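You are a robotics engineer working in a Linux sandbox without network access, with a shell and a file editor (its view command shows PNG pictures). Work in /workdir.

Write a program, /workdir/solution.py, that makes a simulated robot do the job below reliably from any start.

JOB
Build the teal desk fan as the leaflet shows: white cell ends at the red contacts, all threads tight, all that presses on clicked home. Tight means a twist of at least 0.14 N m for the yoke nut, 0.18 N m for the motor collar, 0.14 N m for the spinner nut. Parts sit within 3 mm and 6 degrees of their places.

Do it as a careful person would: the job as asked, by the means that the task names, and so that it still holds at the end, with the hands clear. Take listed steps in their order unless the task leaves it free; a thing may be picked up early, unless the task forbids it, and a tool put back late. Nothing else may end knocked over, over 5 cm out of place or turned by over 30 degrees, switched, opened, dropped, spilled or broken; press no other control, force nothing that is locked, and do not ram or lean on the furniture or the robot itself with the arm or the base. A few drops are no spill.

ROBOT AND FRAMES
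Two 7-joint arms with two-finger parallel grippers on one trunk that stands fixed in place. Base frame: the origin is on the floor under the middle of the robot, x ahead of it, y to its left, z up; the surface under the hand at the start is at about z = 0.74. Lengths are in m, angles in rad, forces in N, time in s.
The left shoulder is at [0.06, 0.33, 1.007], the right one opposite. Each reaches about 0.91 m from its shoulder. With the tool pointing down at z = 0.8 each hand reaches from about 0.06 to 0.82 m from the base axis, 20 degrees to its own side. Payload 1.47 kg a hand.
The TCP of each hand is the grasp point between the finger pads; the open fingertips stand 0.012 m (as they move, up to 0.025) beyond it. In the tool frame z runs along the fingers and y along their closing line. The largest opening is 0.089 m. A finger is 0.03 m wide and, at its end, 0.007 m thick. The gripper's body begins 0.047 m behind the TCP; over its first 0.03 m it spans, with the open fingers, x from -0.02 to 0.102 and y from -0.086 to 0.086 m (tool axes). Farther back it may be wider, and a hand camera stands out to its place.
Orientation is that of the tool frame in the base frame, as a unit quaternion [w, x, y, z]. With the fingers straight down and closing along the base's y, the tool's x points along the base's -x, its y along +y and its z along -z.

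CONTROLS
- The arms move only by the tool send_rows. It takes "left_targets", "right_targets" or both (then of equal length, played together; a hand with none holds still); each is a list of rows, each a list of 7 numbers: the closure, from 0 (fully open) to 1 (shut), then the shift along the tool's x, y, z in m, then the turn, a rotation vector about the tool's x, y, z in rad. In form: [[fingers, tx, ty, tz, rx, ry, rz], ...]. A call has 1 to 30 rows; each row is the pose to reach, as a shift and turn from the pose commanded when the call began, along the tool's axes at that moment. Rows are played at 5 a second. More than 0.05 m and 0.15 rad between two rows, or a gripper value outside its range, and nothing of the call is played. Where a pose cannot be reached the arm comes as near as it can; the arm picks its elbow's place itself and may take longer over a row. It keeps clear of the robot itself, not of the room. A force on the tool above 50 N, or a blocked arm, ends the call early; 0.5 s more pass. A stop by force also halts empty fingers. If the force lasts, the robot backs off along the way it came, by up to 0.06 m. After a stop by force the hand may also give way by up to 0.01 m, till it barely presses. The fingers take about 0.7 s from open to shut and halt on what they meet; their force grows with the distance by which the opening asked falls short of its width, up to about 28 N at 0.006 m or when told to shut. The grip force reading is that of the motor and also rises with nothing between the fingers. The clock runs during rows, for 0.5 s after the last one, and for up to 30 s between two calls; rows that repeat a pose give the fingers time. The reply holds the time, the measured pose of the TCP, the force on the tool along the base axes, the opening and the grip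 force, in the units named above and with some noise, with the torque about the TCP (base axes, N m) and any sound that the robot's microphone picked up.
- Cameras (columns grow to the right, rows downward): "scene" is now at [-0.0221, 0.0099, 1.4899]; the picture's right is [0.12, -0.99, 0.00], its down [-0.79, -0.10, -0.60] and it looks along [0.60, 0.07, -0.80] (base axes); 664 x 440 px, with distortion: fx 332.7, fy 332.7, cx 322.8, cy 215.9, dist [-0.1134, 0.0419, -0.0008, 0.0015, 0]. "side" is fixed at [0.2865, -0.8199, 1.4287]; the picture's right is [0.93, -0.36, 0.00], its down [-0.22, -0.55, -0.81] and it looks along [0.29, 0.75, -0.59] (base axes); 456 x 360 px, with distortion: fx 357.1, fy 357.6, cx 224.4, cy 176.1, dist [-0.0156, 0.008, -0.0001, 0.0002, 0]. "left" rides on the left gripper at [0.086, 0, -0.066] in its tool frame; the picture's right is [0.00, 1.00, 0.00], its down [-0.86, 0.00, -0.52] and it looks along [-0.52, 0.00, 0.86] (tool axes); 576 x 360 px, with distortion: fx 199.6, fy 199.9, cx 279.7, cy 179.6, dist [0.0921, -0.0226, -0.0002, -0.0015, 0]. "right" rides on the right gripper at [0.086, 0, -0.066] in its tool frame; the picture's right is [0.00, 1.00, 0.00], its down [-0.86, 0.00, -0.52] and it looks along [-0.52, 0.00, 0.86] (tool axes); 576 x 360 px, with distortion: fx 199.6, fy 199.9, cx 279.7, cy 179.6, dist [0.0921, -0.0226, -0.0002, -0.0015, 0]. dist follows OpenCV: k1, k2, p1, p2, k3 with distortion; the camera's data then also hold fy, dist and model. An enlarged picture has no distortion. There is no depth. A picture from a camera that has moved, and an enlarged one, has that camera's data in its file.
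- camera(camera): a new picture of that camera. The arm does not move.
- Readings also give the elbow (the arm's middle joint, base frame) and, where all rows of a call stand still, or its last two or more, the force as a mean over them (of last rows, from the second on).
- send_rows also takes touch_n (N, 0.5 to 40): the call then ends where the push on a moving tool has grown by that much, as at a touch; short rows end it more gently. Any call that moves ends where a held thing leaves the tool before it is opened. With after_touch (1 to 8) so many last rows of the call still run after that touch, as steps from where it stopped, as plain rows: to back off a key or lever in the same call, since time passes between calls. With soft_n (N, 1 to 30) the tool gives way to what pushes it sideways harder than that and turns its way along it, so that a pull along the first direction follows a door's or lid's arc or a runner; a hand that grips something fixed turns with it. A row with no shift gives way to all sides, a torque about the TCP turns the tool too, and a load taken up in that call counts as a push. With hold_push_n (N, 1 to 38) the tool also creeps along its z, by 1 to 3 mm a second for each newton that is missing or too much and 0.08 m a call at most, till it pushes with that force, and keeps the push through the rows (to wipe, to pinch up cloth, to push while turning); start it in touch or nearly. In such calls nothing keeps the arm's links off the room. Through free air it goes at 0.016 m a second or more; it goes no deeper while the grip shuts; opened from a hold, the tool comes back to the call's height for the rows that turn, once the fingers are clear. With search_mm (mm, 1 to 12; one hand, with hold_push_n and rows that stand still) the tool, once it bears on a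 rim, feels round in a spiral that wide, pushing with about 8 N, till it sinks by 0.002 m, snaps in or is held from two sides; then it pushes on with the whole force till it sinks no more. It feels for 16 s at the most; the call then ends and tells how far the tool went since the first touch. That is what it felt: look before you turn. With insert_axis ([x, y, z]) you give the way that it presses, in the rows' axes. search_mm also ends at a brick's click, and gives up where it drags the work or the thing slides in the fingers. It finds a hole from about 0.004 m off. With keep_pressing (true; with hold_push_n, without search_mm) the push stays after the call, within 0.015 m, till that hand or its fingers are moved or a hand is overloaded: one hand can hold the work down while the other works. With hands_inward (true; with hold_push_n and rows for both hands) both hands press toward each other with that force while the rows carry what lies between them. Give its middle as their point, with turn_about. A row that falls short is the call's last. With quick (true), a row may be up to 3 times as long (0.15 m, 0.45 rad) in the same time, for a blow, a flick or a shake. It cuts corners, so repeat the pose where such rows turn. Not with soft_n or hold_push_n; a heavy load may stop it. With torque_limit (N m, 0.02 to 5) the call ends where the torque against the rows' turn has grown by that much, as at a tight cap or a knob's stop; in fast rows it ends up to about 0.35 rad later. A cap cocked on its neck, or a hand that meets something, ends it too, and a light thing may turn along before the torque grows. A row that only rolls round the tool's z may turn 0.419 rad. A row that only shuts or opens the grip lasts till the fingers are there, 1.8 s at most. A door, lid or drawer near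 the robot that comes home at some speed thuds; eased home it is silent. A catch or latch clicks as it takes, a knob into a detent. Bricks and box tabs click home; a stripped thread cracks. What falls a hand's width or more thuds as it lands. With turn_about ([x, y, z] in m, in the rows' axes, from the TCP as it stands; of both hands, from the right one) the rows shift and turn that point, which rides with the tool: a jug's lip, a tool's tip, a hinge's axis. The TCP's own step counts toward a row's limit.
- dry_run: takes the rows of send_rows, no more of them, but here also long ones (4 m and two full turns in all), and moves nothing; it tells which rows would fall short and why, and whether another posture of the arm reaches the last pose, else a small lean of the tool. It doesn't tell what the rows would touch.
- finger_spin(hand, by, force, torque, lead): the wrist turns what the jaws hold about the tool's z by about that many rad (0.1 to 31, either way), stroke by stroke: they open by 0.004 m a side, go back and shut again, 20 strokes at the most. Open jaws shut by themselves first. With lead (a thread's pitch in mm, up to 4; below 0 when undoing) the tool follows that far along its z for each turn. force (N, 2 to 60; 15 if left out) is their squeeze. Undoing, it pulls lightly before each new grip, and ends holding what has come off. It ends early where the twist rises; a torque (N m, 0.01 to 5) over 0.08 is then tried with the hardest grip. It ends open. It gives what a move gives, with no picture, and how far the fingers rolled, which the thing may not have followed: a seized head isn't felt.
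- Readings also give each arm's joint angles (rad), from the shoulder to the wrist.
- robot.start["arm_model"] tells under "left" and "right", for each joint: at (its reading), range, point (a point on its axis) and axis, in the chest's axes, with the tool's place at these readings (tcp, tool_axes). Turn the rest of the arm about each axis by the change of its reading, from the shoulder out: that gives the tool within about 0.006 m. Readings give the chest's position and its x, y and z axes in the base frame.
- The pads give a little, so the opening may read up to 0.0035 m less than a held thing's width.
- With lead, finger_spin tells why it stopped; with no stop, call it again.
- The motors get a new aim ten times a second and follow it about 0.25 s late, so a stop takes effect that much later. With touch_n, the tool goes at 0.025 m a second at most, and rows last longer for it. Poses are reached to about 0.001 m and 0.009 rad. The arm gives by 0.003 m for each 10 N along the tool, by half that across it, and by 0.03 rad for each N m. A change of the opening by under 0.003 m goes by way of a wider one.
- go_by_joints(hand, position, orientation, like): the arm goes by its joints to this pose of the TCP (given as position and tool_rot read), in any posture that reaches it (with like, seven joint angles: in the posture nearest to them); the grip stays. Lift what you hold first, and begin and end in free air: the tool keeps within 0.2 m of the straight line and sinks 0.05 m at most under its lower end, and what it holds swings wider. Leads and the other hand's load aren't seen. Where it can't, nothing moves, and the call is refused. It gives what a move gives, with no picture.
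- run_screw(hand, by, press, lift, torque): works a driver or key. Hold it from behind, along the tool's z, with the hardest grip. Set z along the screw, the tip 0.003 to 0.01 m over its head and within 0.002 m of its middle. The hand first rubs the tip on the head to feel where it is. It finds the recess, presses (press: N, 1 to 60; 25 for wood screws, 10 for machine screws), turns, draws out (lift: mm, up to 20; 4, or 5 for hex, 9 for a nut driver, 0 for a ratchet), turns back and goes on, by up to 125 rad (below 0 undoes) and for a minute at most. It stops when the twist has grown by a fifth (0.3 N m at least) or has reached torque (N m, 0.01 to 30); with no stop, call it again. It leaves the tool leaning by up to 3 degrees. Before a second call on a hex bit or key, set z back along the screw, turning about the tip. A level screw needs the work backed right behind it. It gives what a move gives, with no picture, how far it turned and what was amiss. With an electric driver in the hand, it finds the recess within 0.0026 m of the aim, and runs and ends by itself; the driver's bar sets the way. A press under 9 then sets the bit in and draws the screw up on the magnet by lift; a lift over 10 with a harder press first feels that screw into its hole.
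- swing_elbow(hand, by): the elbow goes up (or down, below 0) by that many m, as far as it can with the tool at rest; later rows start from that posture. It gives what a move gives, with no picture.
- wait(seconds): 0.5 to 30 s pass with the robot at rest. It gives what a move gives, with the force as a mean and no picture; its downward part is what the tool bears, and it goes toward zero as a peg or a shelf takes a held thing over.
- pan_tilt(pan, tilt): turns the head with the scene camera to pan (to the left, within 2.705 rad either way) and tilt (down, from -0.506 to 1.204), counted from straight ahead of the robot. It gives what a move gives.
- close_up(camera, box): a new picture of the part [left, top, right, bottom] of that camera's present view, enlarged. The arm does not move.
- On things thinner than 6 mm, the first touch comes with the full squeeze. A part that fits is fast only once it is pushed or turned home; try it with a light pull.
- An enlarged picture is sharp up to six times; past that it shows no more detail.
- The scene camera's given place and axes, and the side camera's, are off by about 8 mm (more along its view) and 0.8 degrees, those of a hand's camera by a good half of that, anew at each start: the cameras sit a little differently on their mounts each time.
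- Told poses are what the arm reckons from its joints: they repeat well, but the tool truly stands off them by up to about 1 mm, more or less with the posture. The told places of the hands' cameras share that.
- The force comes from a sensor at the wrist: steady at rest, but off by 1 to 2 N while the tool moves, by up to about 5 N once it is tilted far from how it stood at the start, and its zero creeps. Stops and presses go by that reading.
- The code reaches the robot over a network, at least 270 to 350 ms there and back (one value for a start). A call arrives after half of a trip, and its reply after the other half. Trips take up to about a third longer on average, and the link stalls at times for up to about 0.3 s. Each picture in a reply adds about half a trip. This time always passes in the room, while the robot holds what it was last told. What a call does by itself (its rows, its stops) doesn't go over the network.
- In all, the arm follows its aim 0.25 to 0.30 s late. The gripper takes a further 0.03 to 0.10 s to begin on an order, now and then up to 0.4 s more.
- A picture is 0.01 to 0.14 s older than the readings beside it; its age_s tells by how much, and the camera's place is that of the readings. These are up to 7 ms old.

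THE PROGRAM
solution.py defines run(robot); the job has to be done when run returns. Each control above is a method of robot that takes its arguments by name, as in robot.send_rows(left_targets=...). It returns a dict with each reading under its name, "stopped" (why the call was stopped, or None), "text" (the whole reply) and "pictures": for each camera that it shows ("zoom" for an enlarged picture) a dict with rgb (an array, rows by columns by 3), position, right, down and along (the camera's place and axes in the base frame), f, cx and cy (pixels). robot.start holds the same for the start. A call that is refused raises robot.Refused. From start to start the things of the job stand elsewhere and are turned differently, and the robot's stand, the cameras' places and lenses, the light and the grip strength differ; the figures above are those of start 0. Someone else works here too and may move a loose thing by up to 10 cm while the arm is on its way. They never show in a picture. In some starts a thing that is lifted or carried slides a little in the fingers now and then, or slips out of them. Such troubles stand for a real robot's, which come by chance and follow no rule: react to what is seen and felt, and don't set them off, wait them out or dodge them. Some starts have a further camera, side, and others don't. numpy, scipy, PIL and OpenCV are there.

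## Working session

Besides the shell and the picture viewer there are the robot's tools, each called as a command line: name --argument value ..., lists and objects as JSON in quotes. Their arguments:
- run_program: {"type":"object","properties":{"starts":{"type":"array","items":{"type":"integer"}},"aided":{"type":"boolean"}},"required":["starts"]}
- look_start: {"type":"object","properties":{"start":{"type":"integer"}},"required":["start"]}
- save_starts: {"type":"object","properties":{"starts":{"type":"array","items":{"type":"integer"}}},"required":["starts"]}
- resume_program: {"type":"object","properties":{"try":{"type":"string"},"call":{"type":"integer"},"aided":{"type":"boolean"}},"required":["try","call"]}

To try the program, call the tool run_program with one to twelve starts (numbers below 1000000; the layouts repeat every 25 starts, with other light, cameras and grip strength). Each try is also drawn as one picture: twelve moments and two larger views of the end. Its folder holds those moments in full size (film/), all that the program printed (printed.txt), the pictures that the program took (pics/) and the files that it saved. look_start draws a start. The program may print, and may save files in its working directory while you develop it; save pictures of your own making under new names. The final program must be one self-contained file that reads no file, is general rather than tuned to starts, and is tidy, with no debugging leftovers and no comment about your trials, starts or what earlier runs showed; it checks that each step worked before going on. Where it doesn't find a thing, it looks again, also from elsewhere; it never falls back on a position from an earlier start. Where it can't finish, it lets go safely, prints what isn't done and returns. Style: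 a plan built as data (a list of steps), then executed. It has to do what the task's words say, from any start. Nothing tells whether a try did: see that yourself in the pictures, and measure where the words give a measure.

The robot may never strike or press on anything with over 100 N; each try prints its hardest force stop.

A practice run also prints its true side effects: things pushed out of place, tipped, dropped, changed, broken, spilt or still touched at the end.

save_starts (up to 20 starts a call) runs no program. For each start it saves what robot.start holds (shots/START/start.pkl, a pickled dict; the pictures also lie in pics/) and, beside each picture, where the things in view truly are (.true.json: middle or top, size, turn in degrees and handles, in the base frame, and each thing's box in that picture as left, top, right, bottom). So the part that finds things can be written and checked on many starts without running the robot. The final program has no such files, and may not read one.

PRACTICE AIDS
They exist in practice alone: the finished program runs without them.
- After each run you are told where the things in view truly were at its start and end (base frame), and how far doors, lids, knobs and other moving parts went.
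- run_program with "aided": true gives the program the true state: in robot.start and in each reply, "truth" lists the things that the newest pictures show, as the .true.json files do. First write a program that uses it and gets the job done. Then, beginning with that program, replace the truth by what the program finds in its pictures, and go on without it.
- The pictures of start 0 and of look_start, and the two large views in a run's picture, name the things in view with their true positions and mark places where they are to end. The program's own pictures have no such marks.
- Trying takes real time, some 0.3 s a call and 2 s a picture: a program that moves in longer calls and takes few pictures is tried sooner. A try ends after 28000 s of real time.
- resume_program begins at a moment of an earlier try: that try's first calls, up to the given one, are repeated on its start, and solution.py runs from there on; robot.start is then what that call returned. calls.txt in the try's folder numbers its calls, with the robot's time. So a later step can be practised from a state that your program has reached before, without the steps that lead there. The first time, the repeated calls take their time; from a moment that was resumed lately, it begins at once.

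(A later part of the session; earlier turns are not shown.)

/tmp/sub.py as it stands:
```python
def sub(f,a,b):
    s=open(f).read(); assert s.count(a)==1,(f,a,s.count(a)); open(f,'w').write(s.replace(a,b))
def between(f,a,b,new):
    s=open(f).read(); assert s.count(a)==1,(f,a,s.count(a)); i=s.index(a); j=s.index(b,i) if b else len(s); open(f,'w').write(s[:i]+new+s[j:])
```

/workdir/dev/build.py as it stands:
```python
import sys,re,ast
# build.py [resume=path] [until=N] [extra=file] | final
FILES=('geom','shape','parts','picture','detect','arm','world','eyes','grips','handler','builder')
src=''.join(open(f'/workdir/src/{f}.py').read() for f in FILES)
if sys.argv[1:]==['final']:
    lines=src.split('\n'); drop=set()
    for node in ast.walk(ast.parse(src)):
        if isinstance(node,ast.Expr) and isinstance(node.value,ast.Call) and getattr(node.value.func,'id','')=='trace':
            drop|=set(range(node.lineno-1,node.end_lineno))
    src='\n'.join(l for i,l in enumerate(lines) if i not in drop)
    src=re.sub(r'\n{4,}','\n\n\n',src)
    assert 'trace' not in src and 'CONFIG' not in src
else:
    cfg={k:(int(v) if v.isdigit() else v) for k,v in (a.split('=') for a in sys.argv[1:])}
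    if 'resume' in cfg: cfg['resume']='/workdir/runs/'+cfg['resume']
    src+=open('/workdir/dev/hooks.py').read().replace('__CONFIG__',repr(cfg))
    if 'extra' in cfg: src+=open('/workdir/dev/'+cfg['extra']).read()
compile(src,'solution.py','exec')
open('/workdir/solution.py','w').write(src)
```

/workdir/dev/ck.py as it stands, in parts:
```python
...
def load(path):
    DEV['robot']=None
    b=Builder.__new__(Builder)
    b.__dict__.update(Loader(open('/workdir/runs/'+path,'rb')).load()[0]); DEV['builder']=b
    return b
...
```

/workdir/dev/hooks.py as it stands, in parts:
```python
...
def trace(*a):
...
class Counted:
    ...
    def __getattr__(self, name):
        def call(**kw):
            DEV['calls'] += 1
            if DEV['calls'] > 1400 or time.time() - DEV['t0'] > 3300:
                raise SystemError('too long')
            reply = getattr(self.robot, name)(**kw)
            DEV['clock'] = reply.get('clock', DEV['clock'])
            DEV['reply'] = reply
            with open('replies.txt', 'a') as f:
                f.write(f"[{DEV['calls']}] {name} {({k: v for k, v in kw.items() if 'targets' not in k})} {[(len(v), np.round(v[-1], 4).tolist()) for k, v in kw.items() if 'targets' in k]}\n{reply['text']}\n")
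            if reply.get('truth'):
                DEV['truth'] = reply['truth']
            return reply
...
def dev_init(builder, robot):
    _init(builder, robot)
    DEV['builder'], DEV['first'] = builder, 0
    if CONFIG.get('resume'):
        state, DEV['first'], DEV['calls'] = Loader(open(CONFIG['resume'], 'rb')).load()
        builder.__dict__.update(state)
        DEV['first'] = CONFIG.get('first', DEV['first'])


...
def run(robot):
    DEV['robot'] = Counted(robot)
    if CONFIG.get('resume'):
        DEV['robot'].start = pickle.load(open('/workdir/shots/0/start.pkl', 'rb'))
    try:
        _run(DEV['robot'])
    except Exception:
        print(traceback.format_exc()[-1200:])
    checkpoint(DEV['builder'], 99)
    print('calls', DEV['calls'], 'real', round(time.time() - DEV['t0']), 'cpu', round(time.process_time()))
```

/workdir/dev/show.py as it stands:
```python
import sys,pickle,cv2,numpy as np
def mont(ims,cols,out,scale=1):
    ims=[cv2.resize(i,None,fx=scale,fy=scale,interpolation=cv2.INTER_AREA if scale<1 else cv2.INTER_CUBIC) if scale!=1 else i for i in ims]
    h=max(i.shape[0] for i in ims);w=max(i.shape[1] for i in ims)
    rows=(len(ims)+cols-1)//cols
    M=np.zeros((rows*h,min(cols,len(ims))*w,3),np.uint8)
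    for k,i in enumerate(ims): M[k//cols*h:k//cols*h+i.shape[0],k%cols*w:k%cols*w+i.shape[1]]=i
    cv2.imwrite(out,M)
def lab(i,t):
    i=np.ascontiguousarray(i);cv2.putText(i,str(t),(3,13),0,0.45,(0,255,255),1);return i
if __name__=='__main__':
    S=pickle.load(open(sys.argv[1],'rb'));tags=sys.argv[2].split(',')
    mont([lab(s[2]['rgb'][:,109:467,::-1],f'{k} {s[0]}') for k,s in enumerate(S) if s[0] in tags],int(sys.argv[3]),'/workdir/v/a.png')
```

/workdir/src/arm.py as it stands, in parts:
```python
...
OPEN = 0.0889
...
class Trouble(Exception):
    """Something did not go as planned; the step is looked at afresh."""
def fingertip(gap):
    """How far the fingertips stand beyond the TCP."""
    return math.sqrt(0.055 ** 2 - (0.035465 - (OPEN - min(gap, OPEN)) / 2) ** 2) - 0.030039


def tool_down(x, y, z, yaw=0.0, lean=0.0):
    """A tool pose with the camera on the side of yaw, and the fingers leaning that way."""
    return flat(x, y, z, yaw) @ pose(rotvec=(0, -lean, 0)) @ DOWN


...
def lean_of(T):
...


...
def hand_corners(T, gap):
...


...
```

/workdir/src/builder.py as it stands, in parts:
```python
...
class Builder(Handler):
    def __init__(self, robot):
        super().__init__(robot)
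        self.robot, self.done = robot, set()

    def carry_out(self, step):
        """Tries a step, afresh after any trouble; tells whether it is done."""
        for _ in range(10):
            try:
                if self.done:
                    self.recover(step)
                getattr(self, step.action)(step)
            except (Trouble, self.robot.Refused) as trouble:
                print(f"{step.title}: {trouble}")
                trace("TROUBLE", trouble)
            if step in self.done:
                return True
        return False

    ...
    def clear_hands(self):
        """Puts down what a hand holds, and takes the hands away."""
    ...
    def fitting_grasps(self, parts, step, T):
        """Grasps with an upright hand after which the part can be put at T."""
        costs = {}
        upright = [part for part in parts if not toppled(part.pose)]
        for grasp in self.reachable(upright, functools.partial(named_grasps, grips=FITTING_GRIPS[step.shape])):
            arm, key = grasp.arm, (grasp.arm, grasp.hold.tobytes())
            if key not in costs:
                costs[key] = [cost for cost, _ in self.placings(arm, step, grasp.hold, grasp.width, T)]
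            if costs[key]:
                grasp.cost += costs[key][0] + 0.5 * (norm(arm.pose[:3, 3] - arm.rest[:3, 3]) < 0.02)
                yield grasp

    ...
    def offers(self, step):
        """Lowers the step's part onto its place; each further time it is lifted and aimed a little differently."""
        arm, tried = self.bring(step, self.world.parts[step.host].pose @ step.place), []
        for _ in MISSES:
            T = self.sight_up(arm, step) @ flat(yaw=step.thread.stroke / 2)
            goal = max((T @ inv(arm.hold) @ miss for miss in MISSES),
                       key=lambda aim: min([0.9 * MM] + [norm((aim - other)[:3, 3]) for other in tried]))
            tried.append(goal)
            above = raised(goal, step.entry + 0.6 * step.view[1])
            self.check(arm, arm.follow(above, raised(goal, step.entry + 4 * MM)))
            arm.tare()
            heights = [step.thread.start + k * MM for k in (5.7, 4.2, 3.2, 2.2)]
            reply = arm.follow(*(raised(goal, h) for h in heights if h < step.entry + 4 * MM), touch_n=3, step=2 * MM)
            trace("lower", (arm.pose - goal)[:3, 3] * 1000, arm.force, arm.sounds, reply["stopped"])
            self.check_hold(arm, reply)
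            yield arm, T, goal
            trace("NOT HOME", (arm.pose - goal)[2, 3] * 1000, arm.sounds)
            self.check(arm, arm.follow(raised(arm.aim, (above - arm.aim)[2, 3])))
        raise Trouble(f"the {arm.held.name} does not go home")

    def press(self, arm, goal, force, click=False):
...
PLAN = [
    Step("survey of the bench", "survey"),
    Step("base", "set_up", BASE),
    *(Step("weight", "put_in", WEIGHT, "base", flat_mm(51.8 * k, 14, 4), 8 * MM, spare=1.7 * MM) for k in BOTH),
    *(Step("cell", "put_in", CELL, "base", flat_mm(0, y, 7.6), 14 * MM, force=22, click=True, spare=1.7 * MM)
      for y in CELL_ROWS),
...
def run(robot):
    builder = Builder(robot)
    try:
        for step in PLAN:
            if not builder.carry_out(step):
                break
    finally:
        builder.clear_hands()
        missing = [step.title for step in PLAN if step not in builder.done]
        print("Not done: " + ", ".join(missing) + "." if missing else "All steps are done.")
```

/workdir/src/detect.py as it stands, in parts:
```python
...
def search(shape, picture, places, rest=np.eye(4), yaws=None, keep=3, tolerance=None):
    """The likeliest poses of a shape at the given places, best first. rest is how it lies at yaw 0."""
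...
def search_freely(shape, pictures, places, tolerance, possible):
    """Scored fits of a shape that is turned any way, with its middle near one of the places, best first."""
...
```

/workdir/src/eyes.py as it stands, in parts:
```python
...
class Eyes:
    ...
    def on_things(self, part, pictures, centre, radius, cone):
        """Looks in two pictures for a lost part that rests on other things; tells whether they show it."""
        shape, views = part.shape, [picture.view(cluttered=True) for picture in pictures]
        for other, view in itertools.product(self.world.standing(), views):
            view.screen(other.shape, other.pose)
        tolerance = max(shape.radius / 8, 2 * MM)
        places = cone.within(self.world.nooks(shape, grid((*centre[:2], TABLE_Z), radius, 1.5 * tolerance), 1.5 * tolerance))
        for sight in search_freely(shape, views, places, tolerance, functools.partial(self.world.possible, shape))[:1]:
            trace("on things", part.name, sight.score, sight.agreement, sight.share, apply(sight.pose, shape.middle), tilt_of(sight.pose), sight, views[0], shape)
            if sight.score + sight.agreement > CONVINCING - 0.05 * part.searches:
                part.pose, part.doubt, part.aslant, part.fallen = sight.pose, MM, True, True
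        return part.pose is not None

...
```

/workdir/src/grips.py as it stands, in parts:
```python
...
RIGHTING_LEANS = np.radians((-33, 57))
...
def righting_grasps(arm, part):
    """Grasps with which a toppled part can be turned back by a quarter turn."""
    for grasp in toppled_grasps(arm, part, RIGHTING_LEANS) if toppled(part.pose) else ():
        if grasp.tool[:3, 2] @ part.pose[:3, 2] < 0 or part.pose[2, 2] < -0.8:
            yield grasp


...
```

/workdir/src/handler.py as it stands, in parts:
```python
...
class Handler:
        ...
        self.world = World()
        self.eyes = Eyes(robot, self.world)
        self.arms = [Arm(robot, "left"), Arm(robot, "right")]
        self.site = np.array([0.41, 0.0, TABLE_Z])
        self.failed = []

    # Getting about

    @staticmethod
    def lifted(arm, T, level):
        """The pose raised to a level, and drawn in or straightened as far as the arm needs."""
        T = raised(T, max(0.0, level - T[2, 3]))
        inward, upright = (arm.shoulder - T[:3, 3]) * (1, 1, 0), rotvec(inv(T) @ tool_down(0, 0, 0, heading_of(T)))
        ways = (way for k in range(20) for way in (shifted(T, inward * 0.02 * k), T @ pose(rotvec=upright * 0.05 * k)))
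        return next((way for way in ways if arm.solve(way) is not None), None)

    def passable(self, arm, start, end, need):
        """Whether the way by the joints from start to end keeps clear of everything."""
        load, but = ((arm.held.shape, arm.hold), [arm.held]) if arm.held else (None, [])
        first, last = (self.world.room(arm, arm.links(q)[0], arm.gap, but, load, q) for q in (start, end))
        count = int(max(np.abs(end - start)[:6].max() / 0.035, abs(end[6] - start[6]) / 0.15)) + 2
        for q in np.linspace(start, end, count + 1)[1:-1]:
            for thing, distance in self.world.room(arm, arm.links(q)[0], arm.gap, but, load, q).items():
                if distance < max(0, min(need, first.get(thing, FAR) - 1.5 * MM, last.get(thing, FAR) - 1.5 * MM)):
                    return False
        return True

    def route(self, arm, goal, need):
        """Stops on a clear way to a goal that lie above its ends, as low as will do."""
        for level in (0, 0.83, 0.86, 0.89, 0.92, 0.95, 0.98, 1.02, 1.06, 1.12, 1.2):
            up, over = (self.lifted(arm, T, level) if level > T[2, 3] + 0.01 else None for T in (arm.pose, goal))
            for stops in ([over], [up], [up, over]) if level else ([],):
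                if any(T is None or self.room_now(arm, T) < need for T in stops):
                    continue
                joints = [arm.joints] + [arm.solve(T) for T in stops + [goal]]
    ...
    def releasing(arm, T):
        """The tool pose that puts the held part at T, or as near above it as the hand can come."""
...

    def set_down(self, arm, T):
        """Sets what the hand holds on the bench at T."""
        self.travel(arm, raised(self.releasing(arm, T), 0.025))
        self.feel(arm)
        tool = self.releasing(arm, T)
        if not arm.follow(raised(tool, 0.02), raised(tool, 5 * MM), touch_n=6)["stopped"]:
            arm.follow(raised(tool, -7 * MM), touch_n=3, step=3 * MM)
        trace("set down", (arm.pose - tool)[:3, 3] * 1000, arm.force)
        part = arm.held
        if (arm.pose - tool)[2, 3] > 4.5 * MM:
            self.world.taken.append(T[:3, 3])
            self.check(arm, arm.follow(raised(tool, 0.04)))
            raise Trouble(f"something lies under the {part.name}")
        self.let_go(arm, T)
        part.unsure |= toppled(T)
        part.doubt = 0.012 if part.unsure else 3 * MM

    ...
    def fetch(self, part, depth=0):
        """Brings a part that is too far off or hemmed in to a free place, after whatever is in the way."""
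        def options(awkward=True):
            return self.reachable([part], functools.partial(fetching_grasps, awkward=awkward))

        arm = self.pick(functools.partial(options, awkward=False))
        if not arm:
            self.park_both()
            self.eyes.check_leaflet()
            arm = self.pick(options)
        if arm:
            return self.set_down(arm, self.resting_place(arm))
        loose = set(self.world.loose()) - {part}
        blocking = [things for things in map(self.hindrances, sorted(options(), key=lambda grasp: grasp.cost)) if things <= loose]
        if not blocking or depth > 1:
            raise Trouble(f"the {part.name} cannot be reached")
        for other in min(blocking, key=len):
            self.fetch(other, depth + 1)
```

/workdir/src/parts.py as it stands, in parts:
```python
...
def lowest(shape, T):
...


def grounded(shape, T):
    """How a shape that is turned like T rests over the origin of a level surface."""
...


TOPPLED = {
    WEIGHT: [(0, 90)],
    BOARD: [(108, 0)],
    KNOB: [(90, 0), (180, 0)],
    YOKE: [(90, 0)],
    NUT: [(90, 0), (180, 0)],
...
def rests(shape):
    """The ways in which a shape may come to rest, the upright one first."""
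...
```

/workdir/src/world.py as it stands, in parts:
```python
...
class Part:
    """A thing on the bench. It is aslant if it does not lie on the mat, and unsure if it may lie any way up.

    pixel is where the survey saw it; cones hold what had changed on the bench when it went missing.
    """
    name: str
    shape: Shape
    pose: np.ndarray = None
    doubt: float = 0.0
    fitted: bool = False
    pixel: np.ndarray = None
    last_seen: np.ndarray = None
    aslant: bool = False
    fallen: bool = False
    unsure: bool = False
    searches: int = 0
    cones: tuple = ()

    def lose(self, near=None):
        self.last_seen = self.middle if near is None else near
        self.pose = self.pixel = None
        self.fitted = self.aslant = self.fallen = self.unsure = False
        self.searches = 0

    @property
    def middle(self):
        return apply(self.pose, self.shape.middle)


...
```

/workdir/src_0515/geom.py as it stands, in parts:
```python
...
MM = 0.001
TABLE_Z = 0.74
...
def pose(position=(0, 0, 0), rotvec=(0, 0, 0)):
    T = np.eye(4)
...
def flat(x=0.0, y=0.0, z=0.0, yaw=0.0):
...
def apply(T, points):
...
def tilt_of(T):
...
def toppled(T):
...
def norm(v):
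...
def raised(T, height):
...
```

```bash
cd /workdir/dev; cat > tright.py <<'EOF'
from ck import *
b=load('029_start75/ck_2.pkl')
arm=b.arms[0]
names={v:k for k,v in globals().items() if isinstance(v,Shape)}
for shape in TOPPLED:
    for rest in rests(shape)[1:]:
        part=Part('x',shape,flat(0.5,0.2,TABLE_Z)@rest)
        seen=set()
        for g in righting_grasps(arm,part):
            arm.hold,arm.width=g.hold,g.width
            lean=max(RIGHTING_LEANS,key=lambda l:abs(l-lean_of(g.tool)))
            r=tool_down(0,0,0,0,lean)@g.hold
            r=r if toppled(r) else np.eye(4)
            T=flat(0.5,0.2,TABLE_Z)@grounded(shape,r)
            drop=(b.releasing(arm,T)-T@inv(g.hold))[2,3]*1000
            low=hand_corners(g.tool,g.width+0.008)[:,2].min()-TABLE_Z
            mid=apply(g.hold,shape.middle)
            key=(round(math.degrees(lean_of(g.tool))),round(g.width*1000),round(drop,1),round(low*1000,1),round(g.cost,1),round(math.degrees(tilt_of(r))),'mid x,behind tip',round(mid[0]*1000,1),round((fingertip(g.width)-mid[2])*1000,1))
            if key not in seen:
                seen.add(key); print(names[shape],round(math.degrees(tilt_of(rest))),key)
EOF
python tright.py
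```

```text
WEIGHT 90 (57, 64, np.float64(5.8), np.float64(3.6), np.float64(1.0), 0, 'mid x,behind tip', np.float64(-11.3), np.float64(0.1))
WEIGHT 90 (57, 64, np.float64(5.8), np.float64(4.2), np.float64(2.0), 0, 'mid x,behind tip', np.float64(-11.8), np.float64(-0.2))
WEIGHT 90 (-33, 64, np.float64(13.3), np.float64(4.2), np.float64(0.6), 0, 'mid x,behind tip', np.float64(10.4), np.float64(0.9))
WEIGHT 90 (-33, 64, np.float64(13.3), np.float64(4.8), np.float64(1.6), 0, 'mid x,behind tip', np.float64(10.7), np.float64(0.5))
BOARD 108 (57, 76, np.float64(48.6), np.float64(4.0), np.float64(1.0), 0, 'mid x,behind tip', np.float64(-18.1), np.float64(14.8))
BOARD 108 (57, 76, np.float64(51.1), np.float64(12.1), np.float64(2.0), 0, 'mid x,behind tip', np.float64(-24.9), np.float64(10.4))
BOARD 108 (-33, 76, np.float64(44.2), np.float64(4.8), np.float64(0.6), 0, 'mid x,behind tip', np.float64(22.6), np.float64(11.6))
BOARD 108 (-33, 76, np.float64(46.7), np.float64(12.9), np.float64(1.6), 0, 'mid x,behind tip', np.float64(27.0), np.float64(4.8))
BOARD 108 (57, 14, np.float64(38.3), np.float64(2.5), np.float64(1.0), 0, 'mid x,behind tip', np.float64(-15.1), np.float64(10.2))
BOARD 108 (57, 14, np.float64(40.2), np.float64(8.8), np.float64(2.0), 0, 'mid x,behind tip', np.float64(-20.4), np.float64(6.8))
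BOARD 108 (-33, 14, np.float64(36.9), np.float64(2.5), np.float64(0.6), 0, 'mid x,behind tip', np.float64(18.0), np.float64(8.6))
BOARD 108 (-33, 14, np.float64(38.8), np.float64(8.8), np.float64(1.6), 0, 'mid x,behind tip', np.float64(21.4), np.float64(3.3))
BOARD 108 (57, 6, np.float64(24.1), np.float64(2.3), np.float64(3.0), 0, 'mid x,behind tip', np.float64(-6.9), np.float64(-2.5))
BOARD 108 (57, 6, np.float64(24.5), np.float64(3.7), np.float64(4.0), 0, 'mid x,behind tip', np.float64(-8.1), np.float64(-3.2))
BOARD 108 (-33, 6, np.float64(22.6), np.float64(2.3), np.float64(2.6), 0, 'mid x,behind tip', np.float64(5.3), np.float64(0.4))
BOARD 108 (-33, 6, np.float64(23.0), np.float64(3.6), np.float64(3.6), 0, 'mid x,behind tip', np.float64(6.1), np.float64(-0.8))
KNOB 90 (-33, 20, np.float64(16.4), np.float64(2.7), np.float64(0.6), 0, 'mid x,behind tip', np.float64(8.2), np.float64(4.4))
KNOB 90 (-33, 20, np.float64(16.4), np.float64(7.4), np.float64(1.6), 0, 'mid x,behind tip', np.float64(10.7), np.float64(0.5))
KNOB 90 (57, 20, np.float64(8.9), np.float64(2.6), np.float64(1.0), 0, 'mid x,behind tip', np.float64(-7.9), np.float64(2.4))
KNOB 90 (57, 20, np.float64(8.9), np.float64(7.3), np.float64(2.0), 0, 'mid x,behind tip', np.float64(-11.8), np.float64(-0.2))
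KNOB 180 (-33, 20, np.float64(13.1), np.float64(2.7), np.float64(0.6), 90, 'mid x,behind tip', np.float64(10.0), np.float64(1.6))
KNOB 180 (-33, 20, np.float64(13.1), np.float64(4.0), np.float64(1.6), 90, 'mid x,behind tip', np.float64(10.7), np.float64(0.5))
KNOB 180 (57, 20, np.float64(5.5), np.float64(2.6), np.float64(1.0), 90, 'mid x,behind tip', np.float64(-10.7), np.float64(0.5))
KNOB 180 (57, 20, np.float64(5.5), np.float64(4.0), np.float64(2.0), 90, 'mid x,behind tip', np.float64(-11.8), np.float64(-0.2))
YOKE 90 (57, 8, np.float64(0.0), np.float64(2.4), np.float64(1.0), 0, 'mid x,behind tip', np.float64(-10.1), np.float64(10.9))
YOKE 90 (57, 8, np.float64(0.0), np.float64(9.9), np.float64(2.0), 0, 'mid x,behind tip', np.float64(-16.3), np.float64(6.8))
YOKE 90 (-33, 8, np.float64(0.0), np.float64(2.3), np.float64(0.6), 0, 'mid x,behind tip', np.float64(13.6), np.float64(11.3))
YOKE 90 (-33, 8, np.float64(0.0), np.float64(9.8), np.float64(1.6), 0, 'mid x,behind tip', np.float64(17.7), np.float64(5.0))
NUT 90 (-33, 30, np.float64(13.2), np.float64(3.6), np.float64(0.6), 0, 'mid x,behind tip', np.float64(4.1), np.float64(6.9))
NUT 90 (-33, 30, np.float64(13.2), np.float64(12.6), np.float64(1.6), 0, 'mid x,behind tip', np.float64(9.1), np.float64(-0.6))
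NUT 90 (57, 30, np.float64(5.6), np.float64(3.4), np.float64(1.0), 0, 'mid x,behind tip', np.float64(-3.2), np.float64(3.0))
NUT 90 (57, 30, np.float64(5.6), np.float64(12.4), np.float64(2.0), 0, 'mid x,behind tip', np.float64(-10.7), np.float64(-1.9))
NUT 180 (-33, 30, np.float64(8.2), np.float64(3.0), np.float64(0.6), 90, 'mid x,behind tip', np.float64(9.3), np.float64(2.7))
NUT 180 (-33, 30, np.float64(8.2), np.float64(3.6), np.float64(1.6), 90, 'mid x,behind tip', np.float64(9.6), np.float64(2.2))
NUT 180 (57, 30, np.float64(0.6), np.float64(2.8), np.float64(1.0), 90, 'mid x,behind tip', np.float64(-9.6), np.float64(1.2))
NUT 180 (57, 30, np.float64(0.6), np.float64(3.4), np.float64(2.0), 90, 'mid x,behind tip', np.float64(-10.1), np.float64(0.9))
CLIP 90 (57, 31, np.float64(12.8), np.float64(2.8), np.float64(1.0), 0, 'mid x,behind tip', np.float64(-13.3), np.float64(3.7))
CLIP 90 (57, 31, np.float64(12.8), np.float64(3.7), np.float64(2.0), 0, 'mid x,behind tip', np.float64(-14.0), np.float64(3.2))
CLIP 90 (-33, 31, np.float64(20.4), np.float64(3.0), np.float64(0.6), 0, 'mid x,behind tip', np.float64(13.7), np.float64(3.5))
CLIP 90 (-33, 31, np.float64(20.4), np.float64(3.9), np.float64(1.6), 0, 'mid x,behind tip', np.float64(14.2), np.float64(2.7))
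CLIP 90 (57, 13, np.float64(12.8), np.float64(3.5), np.float64(1.0), 0, 'mid x,behind tip', np.float64(-6.5), np.float64(8.1))
CLIP 90 (57, 13, np.float64(12.8), np.float64(12.5), np.float64(2.0), 0, 'mid x,behind tip', np.float64(-14.0), np.float64(3.2))
CLIP 90 (-33, 13, np.float64(20.4), np.float64(3.5), np.float64(0.6), 0, 'mid x,behind tip', np.float64(9.3), np.float64(10.3))
CLIP 90 (-33, 13, np.float64(20.4), np.float64(12.5), np.float64(1.6), 0, 'mid x,behind tip', np.float64(14.2), np.float64(2.7))
CLIP 180 (-33, 13, np.float64(7.8), np.float64(2.5), np.float64(0.6), 90, 'mid x,behind tip', np.float64(9.9), np.float64(1.7))
CLIP 180 (-33, 13, np.float64(7.8), np.float64(8.1), np.float64(1.6), 90, 'mid x,behind tip', np.float64(13.0), np.float64(-3.0))
CLIP 180 (57, 13, np.float64(0.2), np.float64(2.5), np.float64(1.0), 90, 'mid x,behind tip', np.float64(-10.5), np.float64(0.6))
CLIP 180 (57, 13, np.float64(0.2), np.float64(8.1), np.float64(2.0), 90, 'mid x,behind tip', np.float64(-15.2), np.float64(-2.4))
CLIP 180 (-33, 31, np.float64(16.9), np.float64(3.0), np.float64(0.6), 90, 'mid x,behind tip', np.float64(9.9), np.float64(1.7))
CLIP 180 (-33, 31, np.float64(16.9), np.float64(8.6), np.float64(1.6), 90, 'mid x,behind tip', np.float64(13.0), np.float64(-3.0))
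CLIP 180 (57, 31, np.float64(9.3), np.float64(2.8), np.float64(1.0), 90, 'mid x,behind tip', np.float64(-10.5), np.float64(0.6))
CLIP 180 (57, 31, np.float64(9.3), np.float64(8.4), np.float64(2.0), 90, 'mid x,behind tip', np.float64(-15.2), np.float64(-2.4))
MOTOR 90 (57, 28, np.float64(4.9), np.float64(2.8), np.float64(1.0), 0, 'mid x,behind tip', np.float64(-15.9), np.float64(16.2))
MOTOR 90 (57, 28, np.float64(4.9), np.float64(8.3), np.float64(2.0), 0, 'mid x,behind tip', np.float64(-20.5), np.float64(13.2))
MOTOR 90 (-33, 28, np.float64(12.4), np.float64(2.9), np.float64(0.6), 0, 'mid x,behind tip', np.float64(21.2), np.float64(13.8))
MOTOR 90 (-33, 28, np.float64(12.4), np.float64(8.4), np.float64(1.6), 0, 'mid x,behind tip', np.float64(24.1), np.float64(9.2))
MOTOR 90 (57, 6, np.float64(0.0), np.float64(2.3), np.float64(3.0), 0, 'mid x,behind tip', np.float64(0.2), np.float64(-8.5))
MOTOR 90 (57, 6, np.float64(0.0), np.float64(7.8), np.float64(4.0), 0, 'mid x,behind tip', np.float64(-4.4), np.float64(-11.5))
MOTOR 90 (-33, 6, np.float64(0.0), np.float64(2.3), np.float64(2.6), 0, 'mid x,behind tip', np.float64(-3.6), np.float64(-2.3))
MOTOR 90 (-33, 6, np.float64(0.0), np.float64(7.8), np.float64(3.6), 0, 'mid x,behind tip', np.float64(-0.6), np.float64(-6.9))
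MOTOR 90 (57, 22, np.float64(4.9), np.float64(2.7), np.float64(1.0), 0, 'mid x,behind tip', np.float64(-13.4), np.float64(17.8))
MOTOR 90 (57, 22, np.float64(4.9), np.float64(11.1), np.float64(2.0), 0, 'mid x,behind tip', np.float64(-20.5), np.float64(13.2))
MOTOR 90 (-33, 22, np.float64(12.4), np.float64(2.7), np.float64(0.6), 0, 'mid x,behind tip', np.float64(19.5), np.float64(16.3))
MOTOR 90 (-33, 22, np.float64(12.4), np.float64(11.2), np.float64(1.6), 0, 'mid x,behind tip', np.float64(24.1), np.float64(9.2))
MOTOR 90 (57, 6, np.float64(0.0), np.float64(2.3), np.float64(3.0), 0, 'mid x,behind tip', np.float64(2.7), np.float64(-6.9))
MOTOR 90 (57, 6, np.float64(0.0), np.float64(10.8), np.float64(4.0), 0, 'mid x,behind tip', np.float64(-4.4), np.float64(-11.5))
MOTOR 90 (-33, 6, np.float64(0.0), np.float64(2.3), np.float64(2.6), 0, 'mid x,behind tip', np.float64(-5.2), np.float64(0.2))
MOTOR 90 (-33, 6, np.float64(0.0), np.float64(10.7), np.float64(3.6), 0, 'mid x,behind tip', np.float64(-0.6), np.float64(-6.9))
MOTOR 104 (57, 28, np.float64(25.4), np.float64(2.8), np.float64(1.0), 0, 'mid x,behind tip', np.float64(-17.0), np.float64(15.0))
MOTOR 104 (57, 28, np.float64(27.2), np.float64(10.6), np.float64(2.0), 0, 'mid x,behind tip', np.float64(-23.5), np.float64(10.7))
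MOTOR 104 (-33, 28, np.float64(25.0), np.float64(2.9), np.float64(0.6), 0, 'mid x,behind tip', np.float64(21.6), np.float64(12.2))
MOTOR 104 (-33, 28, np.float64(26.9), np.float64(10.7), np.float64(1.6), 0, 'mid x,behind tip', np.float64(25.9), np.float64(5.7))
MOTOR 104 (57, 6, np.float64(0.0), np.float64(2.3), np.float64(3.0), 0, 'mid x,behind tip', np.float64(-1.4), np.float64(-9.0))
MOTOR 104 (57, 6, np.float64(0.0), np.float64(3.0), np.float64(4.0), 0, 'mid x,behind tip', np.float64(-1.9), np.float64(-9.4))
MOTOR 104 (-33, 6, np.float64(0.0), np.float64(2.3), np.float64(2.6), 0, 'mid x,behind tip', np.float64(-2.4), np.float64(-3.4))
MOTOR 104 (-33, 6, np.float64(0.0), np.float64(2.9), np.float64(3.6), 0, 'mid x,behind tip', np.float64(-2.0), np.float64(-3.9))
MOTOR 108 (57, 22, np.float64(33.5), np.float64(4.8), np.float64(1.0), 0, 'mid x,behind tip', np.float64(-16.7), np.float64(14.8))
MOTOR 108 (57, 22, np.float64(36.3), np.float64(13.8), np.float64(2.0), 0, 'mid x,behind tip', np.float64(-24.2), np.float64(9.9))
MOTOR 108 (-33, 22, np.float64(32.1), np.float64(4.9), np.float64(0.6), 0, 'mid x,behind tip', np.float64(21.3), np.float64(12.2))
MOTOR 108 (-33, 22, np.float64(34.9), np.float64(13.9), np.float64(1.6), 0, 'mid x,behind tip', np.float64(26.2), np.float64(4.6))
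MOTOR 108 (57, 6, np.float64(6.4), np.float64(2.3), np.float64(3.0), 0, 'mid x,behind tip', np.float64(0.4), np.float64(-7.6))
MOTOR 108 (57, 6, np.float64(7.0), np.float64(4.4), np.float64(4.0), 0, 'mid x,behind tip', np.float64(-1.3), np.float64(-8.7))
MOTOR 108 (-33, 6, np.float64(4.9), np.float64(2.3), np.float64(2.6), 0, 'mid x,behind tip', np.float64(-3.4), np.float64(-1.3))
MOTOR 108 (-33, 6, np.float64(5.5), np.float64(4.3), np.float64(3.6), 0, 'mid x,behind tip', np.float64(-2.3), np.float64(-3.0))
COLLAR 90 (-33, 46, np.float64(17.3), np.float64(12.1), np.float64(0.6), 0, 'mid x,behind tip', np.float64(7.1), np.float64(8.8))
COLLAR 90 (-33, 46, np.float64(17.3), np.float64(21.1), np.float64(1.6), 0, 'mid x,behind tip', np.float64(12.0), np.float64(1.3))
COLLAR 90 (57, 46, np.float64(9.7), np.float64(11.8), np.float64(1.0), 0, 'mid x,behind tip', np.float64(-5.1), np.float64(6.0))
COLLAR 90 (57, 46, np.float64(9.7), np.float64(20.8), np.float64(2.0), 0, 'mid x,behind tip', np.float64(-12.6), np.float64(1.1))
COLLAR 180 (-33, 46, np.float64(0.1), np.float64(3.5), np.float64(0.6), 90, 'mid x,behind tip', np.float64(9.6), np.float64(2.2))
COLLAR 180 (-33, 46, np.float64(0.1), np.float64(7.0), np.float64(1.6), 90, 'mid x,behind tip', np.float64(11.5), np.float64(-0.8))
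COLLAR 180 (57, 46, np.float64(0.0), np.float64(3.1), np.float64(1.0), 90, 'mid x,behind tip', np.float64(-10.1), np.float64(0.9))
COLLAR 180 (57, 46, np.float64(0.0), np.float64(6.6), np.float64(2.0), 90, 'mid x,behind tip', np.float64(-13.1), np.float64(-1.0))
SPINNER 90 (-33, 22, np.float64(18.3), np.float64(2.7), np.float64(0.6), 0, 'mid x,behind tip', np.float64(8.8), np.float64(6.0))
SPINNER 90 (-33, 22, np.float64(18.3), np.float64(8.4), np.float64(1.6), 0, 'mid x,behind tip', np.float64(11.9), np.float64(1.2))
SPINNER 90 (57, 22, np.float64(10.7), np.float64(2.7), np.float64(1.0), 0, 'mid x,behind tip', np.float64(-7.8), np.float64(4.0))
SPINNER 90 (57, 22, np.float64(10.7), np.float64(8.4), np.float64(2.0), 0, 'mid x,behind tip', np.float64(-12.5), np.float64(0.9))
SPINNER 180 (-33, 22, np.float64(12.1), np.float64(2.7), np.float64(0.6), 90, 'mid x,behind tip', np.float64(10.3), np.float64(1.2))
SPINNER 180 (-33, 22, np.float64(12.1), np.float64(4.9), np.float64(1.6), 90, 'mid x,behind tip', np.float64(11.5), np.float64(-0.7))
SPINNER 180 (57, 22, np.float64(4.5), np.float64(2.7), np.float64(1.0), 90, 'mid x,behind tip', np.float64(-11.1), np.float64(0.3))
SPINNER 180 (57, 22, np.float64(4.5), np.float64(4.9), np.float64(2.0), 90, 'mid x,behind tip', np.float64(-12.9), np.float64(-0.9))
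CAP 90 (-33, 38, np.float64(13.7), np.float64(7.9), np.float64(0.6), 0, 'mid x,behind tip', np.float64(3.3), np.float64(6.4))
CAP 90 (-33, 38, np.float64(13.7), np.float64(16.9), np.float64(1.6), 0, 'mid x,behind tip', np.float64(8.2), np.float64(-1.2))
CAP 90 (57, 38, np.float64(6.1), np.float64(7.6), np.float64(1.0), 0, 'mid x,behind tip', np.float64(-2.6), np.float64(2.2))
CAP 90 (57, 38, np.float64(6.1), np.float64(16.6), np.float64(2.0), 0, 'mid x,behind tip', np.float64(-10.2), np.float64(-2.7))
CAP 180 (-33, 38, np.float64(4.1), np.float64(3.2), np.float64(0.6), 90, 'mid x,behind tip', np.float64(10.1), np.float64(1.4))
CAP 180 (-33, 38, np.float64(4.1), np.float64(3.2), np.float64(1.6), 90, 'mid x,behind tip', np.float64(10.1), np.float64(1.4))
CAP 180 (57, 38, np.float64(0.0), np.float64(3.0), np.float64(1.0), 90, 'mid x,behind tip', np.float64(-10.9), np.float64(0.4))
CAP 180 (57, 38, np.float64(0.0), np.float64(3.0), np.float64(2.0), 90, 'mid x,behind tip', np.float64(-10.9), np.float64(0.4))
```

```bash
cd /workdir/runs; cat > /tmp/slips.py <<'EOF'
import glob,re
for f in sorted(glob.glob('0[12]*/log.txt')):
    L=open(f).read().split('\n')
    for i,l in enumerate(L):
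        if 'slipped out' in l:
            inj=any('INJECTED' in x for x in L[max(0,i-2):i])
            name=l.split('the ')[1].split()[0]
            res=None
            for x in L[i+1:i+60]:
                m=re.search(r'(on mat|on things) '+name+r' ([\d.]+) .*\] ([\d.]+)',x)
                if m: res=(m.group(1),m.group(2),round(float(m.group(3))*57.3))
                if 'last look' in x or 'CHECKPOINT' in x: break
            print(f.split('/')[0],'INJ' if inj else 'nat',name,res)
EOF
python /tmp/slips.py | awk '{printf "%s; ", $0} END {print ""}'
```

```text
010_start4 nat base None; 010_start4 nat knob2 None; 014_start6 nat weight1 None; 014_start6 nat weight1 None; 016_start4 nat weight1 None; 017_start4 nat shell None; 021_start28 nat shell ('on mat', '0.81', 0); 021_start28 nat weight1 ('on mat', '1.00', 90); 021_start37 nat cell2 ('on mat', '0.94', 0); 021_start43 nat board ('on mat', '0.70', 108); 025_start51 INJ weight1 ('on things', '0.94', 99); 025_start51 nat weight2 ('on mat', '0.99', 0); 025_start53 nat base ('on things', '0.44', 34); 025_start54 INJ knob2 ('on things', '0.79', 92); 025_start56 INJ motor ('on things', '0.76', 131); 025_start59 INJ shell ('on things', '0.80', 14); 025_start59 INJ yoke ('on things', '0.81', 166); 025_start60 INJ board ('on things', '0.81', 179); 025_start72 nat motor ('on mat', '0.84', 0); 029_start76 INJ weight1 ('on mat', '0.96', 0); 029_start76 INJ weight1 ('on things', '0.97', 13); 029_start76 INJ cell2 ('on things', '0.94', 18); 029_start76 INJ cell1 ('on things', '0.92', 21); 029_start76 INJ board ('on things', '0.94', 1); 029_start79 INJ knob2 ('on things', '0.98', 2); 029_start79 nat knob2 ('on mat', '0.95', 0); 029_start79 INJ knob2 ('on things', '0.94', 174); 029_start81 INJ motor ('on things', '0.87', 176);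 029_start81 INJ collar ('on things', '0.95', 158); 029_start83 nat base ('on things', '0.67', 17); 029_start83 nat base ('on mat', '0.70', 0); 029_start83 nat cell2 ('on mat', '0.79', 0); 029_start84 INJ shell ('on things', '0.82', 17); 029_start84 INJ yoke ('on things', '0.94', 14); 029_start84 INJ drum ('on things', '0.85', 88); 029_start85 INJ board ('on things', '0.93', 2); 029_start85 INJ knob1 ('on things', '0.97', 2); 029_start85 INJ clip2 ('on mat', '0.94', 90); 029_start85 INJ motor ('on things', '0.83', 172); 
```

```bash
cd /workdir/src; cat > /tmp/e1.py <<'EOF'
from sub import *
between('handler.py','''    @staticmethod
    def releasing(arm, T):''','''    def set_down(self, arm, T):''','''    @staticmethod
    def releasing(arm, T):
        """The tool pose from which the held part comes to rest at T.

        A leaning hand that cannot come low enough leans less, and the part tips the rest of the way by itself.
        """
        shape, upright, ways = arm.held.shape, -np.sign(lean_of(T @ inv(arm.hold))), []
        middle = apply(arm.hold, shape.middle)
        for tip in range(0, 25, 3):
            tool = T @ inv(arm.hold) @ pose(middle, (0, upright * math.radians(tip), 0)) @ pose(-middle)
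            tool = raised(tool, lowest(shape, T) - lowest(shape, tool @ arm.hold))
            low = min(hand_corners(tool, gap)[:, 2].min() for gap in (arm.width, min(OPEN, arm.width + 0.01)))
            drop = max(0.0, TABLE_Z + MM - low)
            ways.append((drop + 0.25 * MM * tip, raised(tool, drop)))
            if not drop:
                break
        return min(ways, key=lambda way: way[0])[1]

''')
sub('handler.py','''        if not blocking or depth > 1:
            raise''','''        if not blocking or depth > 1:
            if part.fallen:
                part.mistaken += (part.middle,)
                part.lose()
            raise''')
sub('grips.py','''        if grasp.tool[:3, 2] @ part.pose[:3, 2] < 0 or part.pose[2, 2] < -0.8:
            yield grasp''','''        if grasp.tool[:3, 2] @ part.pose[:3, 2] < 0 or part.pose[2, 2] < -0.8:
            yield replace(grasp, cost=grasp.cost + 2 * (lean_of(grasp.tool) < 0))''')
sub('world.py','''    pixel is where the survey saw it; cones hold what had changed on the bench when it went missing.
''','''    pixel is where the survey saw it; cones hold what had changed on the bench when it went missing;
    mistaken are places at which it seemed to lie, but no hand could take it.
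''')
sub('world.py','''    cones: tuple = ()
''','''    cones: tuple = ()
    mistaken: tuple = ()
''')
sub('eyes.py','''        for sight in search_freely(shape, views, places, tolerance, functools.partial(self.world.possible, shape))[:1]:
''','''
        def possible(T):
            return all(norm(apply(T, shape.middle) - place) > 8 * MM for place in part.mistaken[-1:]) and self.world.possible(shape, T)

        for sight in search_freely(shape, views, places, tolerance, possible)[:1]:
''')
sub('builder.py','''        self.robot, self.done = robot, set()
''','''        self.done, self.balked = set(), []
''')
sub('builder.py','''            except (Trouble, self.robot.Refused) as trouble:
                print(f"{step.title}: {trouble}")
                trace("TROUBLE", trouble)
''','''            except Exception as trouble:
                print(f"{step.title}: {trouble}")
                trace("TROUBLE", trouble, "" if isinstance(trouble, Trouble) else traceback.format_exc()[-900:])
''')
sub('builder.py','''                except (Trouble, self.robot.Refused) as trouble:
                    print(f"clearing''','''                except Exception as trouble:
                    print(f"clearing''')
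sub('builder.py','''                grasp.cost += costs[key][0] + 0.5 * (norm(arm.pose[:3, 3] - arm.rest[:3, 3]) < 0.02)
''','''                parked = norm(arm.pose[:3, 3] - arm.rest[:3, 3]) < 0.02
                grasp.cost += costs[key][0] + 0.5 * parked + 3 * self.balked.count((step, arm))
''')
sub('builder.py','''        raise Trouble(f"the {arm.held.name} does not go home")
''','''        self.balked.append((step, arm))
        arm.held.unsure = True
        raise Trouble(f"the {arm.held.name} does not go home")
''')
sub('builder.py','''    try:
        for step in PLAN:
            if not builder.carry_out(step):
                break
    finally:
        builder.clear_hands()
        missing = [step.title for step in PLAN if step not in builder.done]
        print("Not done: " + ", ".join(missing) + "." if missing else "All steps are done.")
''','''    for step in PLAN:
        if not builder.carry_out(step):
            break
    builder.clear_hands()
    missing = [step.title for step in PLAN if step not in builder.done]
    print("Not done: " + ", ".join(missing) + "." if missing else "All steps are done.")
''')
sub('../dev/hooks.py',"raise SystemError('too long')","raise KeyboardInterrupt('too long')")
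sub('../dev/hooks.py',"    except Exception:\n        print(traceback","    except BaseException:\n        print(traceback")
sub('../dev/hooks.py',"        builder.__dict__.update(state)\n","        builder.__dict__.update(state)\n        builder.__dict__.setdefault('balked', [])\n")
sub('../dev/ck.py',"DEV['builder']=b","DEV['builder']=b; b.__dict__.setdefault('balked',[])")
EOF
PYTHONPATH=../dev python /tmp/e1.py; grep -n "self.robot" builder.py handler.py
cd ../dev; python - <<'EOF'
import re
s=open('tright.py').read()
s=s.replace("arm.hold,arm.width=g.hold,g.width","arm.hold,arm.width,arm.held=g.hold,g.width,part")
s=s.replace("drop=(b.releasing(arm,T)-T@inv(g.hold))[2,3]*1000","R=b.releasing(arm,T); drop=(lowest(shape,R@g.hold)-TABLE_Z)*1000")
s=re.sub(r"key=\(.*\n","key=f'in {math.degrees(lean_of(g.tool)):.0f} w {g.width*1000:.0f} drop {drop:.1f} cost {g.cost:.1f} out {math.degrees(lean_of(R)):.0f} tilt {math.degrees(tilt_of(R@g.hold)):.0f}'\n",s)
s=s.replace("if key not in seen:","if key not in seen and g.cost<2.7 and (g.cost<1.5 or g.cost>2.5):")
open('tright.py','w').write(s)
EOF
python tright.py
```

```text
WEIGHT 90 in 57 w 64 drop 0.0 cost 1.0 out -21 tilt 12
WEIGHT 90 in -33 w 64 drop 4.4 cost 2.6 out 33 tilt 24
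BOARD 108 in 57 w 76 drop 8.0 cost 1.0 out -27 tilt 24
BOARD 108 in -33 w 76 drop 16.5 cost 2.6 out 51 tilt 24
BOARD 108 in 57 w 14 drop 2.7 cost 1.0 out -27 tilt 24
BOARD 108 in -33 w 14 drop 11.1 cost 2.6 out 51 tilt 24
KNOB 90 in -33 w 20 drop 7.2 cost 2.6 out 33 tilt 24
KNOB 90 in 57 w 20 drop 0.0 cost 1.0 out -15 tilt 18
KNOB 180 in -33 w 20 drop 4.1 cost 2.6 out 33 tilt 114
KNOB 180 in 57 w 20 drop 0.0 cost 1.0 out -21 tilt 102
YOKE 90 in 57 w 8 drop 0.0 cost 1.0 out -33 tilt 0
YOKE 90 in -33 w 8 drop 0.0 cost 2.6 out 57 tilt 0
NUT 90 in -33 w 30 drop 6.5 cost 2.6 out 33 tilt 24
NUT 90 in 57 w 30 drop 0.7 cost 1.0 out -21 tilt 12
NUT 180 in -33 w 30 drop 0.7 cost 2.6 out 36 tilt 111
NUT 180 in 57 w 30 drop 0.6 cost 1.0 out -33 tilt 90
CLIP 90 in 57 w 31 drop 0.2 cost 1.0 out -9 tilt 24
CLIP 90 in -33 w 31 drop 10.8 cost 2.6 out 33 tilt 24
CLIP 90 in 57 w 13 drop 0.0 cost 1.0 out -9 tilt 24
CLIP 90 in -33 w 13 drop 10.4 cost 2.6 out 33 tilt 24
CLIP 180 in -33 w 13 drop 0.7 cost 2.6 out 36 tilt 111
CLIP 180 in 57 w 13 drop 0.2 cost 1.0 out -33 tilt 90
CLIP 180 in -33 w 31 drop 8.2 cost 2.6 out 33 tilt 114
CLIP 180 in 57 w 31 drop 0.7 cost 1.0 out -15 tilt 108
MOTOR 90 in 57 w 28 drop 0.3 cost 1.0 out -24 tilt 9
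MOTOR 90 in -33 w 28 drop 3.5 cost 2.6 out 33 tilt 24
MOTOR 90 in 57 w 22 drop 0.3 cost 1.0 out -24 tilt 9
MOTOR 90 in -33 w 22 drop 3.5 cost 2.6 out 33 tilt 24
MOTOR 104 in 57 w 28 drop 0.0 cost 1.0 out -26 tilt 21
MOTOR 104 in -33 w 28 drop 7.5 cost 2.6 out 47 tilt 24
MOTOR 108 in 57 w 22 drop 0.0 cost 1.0 out -30 tilt 21
MOTOR 108 in -33 w 22 drop 7.0 cost 2.6 out 51 tilt 24
COLLAR 90 in -33 w 46 drop 4.5 cost 2.6 out 33 tilt 24
COLLAR 90 in 57 w 46 drop 0.0 cost 1.0 out -18 tilt 15
COLLAR 180 in -33 w 46 drop 0.1 cost 2.6 out 57 tilt 90
COLLAR 180 in 57 w 46 drop 0.0 cost 1.0 out -33 tilt 90
SPINNER 90 in -33 w 22 drop 8.9 cost 2.6 out 33 tilt 24
SPINNER 90 in 57 w 22 drop 0.0 cost 1.0 out -12 tilt 21
SPINNER 180 in -33 w 22 drop 4.3 cost 2.6 out 33 tilt 114
SPINNER 180 in 57 w 22 drop 0.4 cost 1.0 out -24 tilt 99
CAP 90 in -33 w 38 drop 4.5 cost 2.6 out 33 tilt 24
CAP 90 in 57 w 38 drop 0.0 cost 1.0 out -21 tilt 12
CAP 180 in -33 w 38 drop 0.0 cost 2.6 out 45 tilt 102
CAP 180 in 57 w 38 drop 0.0 cost 1.0 out -33 tilt 90
```

```bash
cd /workdir/dev; python build.py until=3 extra=x_flip.py
```

```text
(no output)
```

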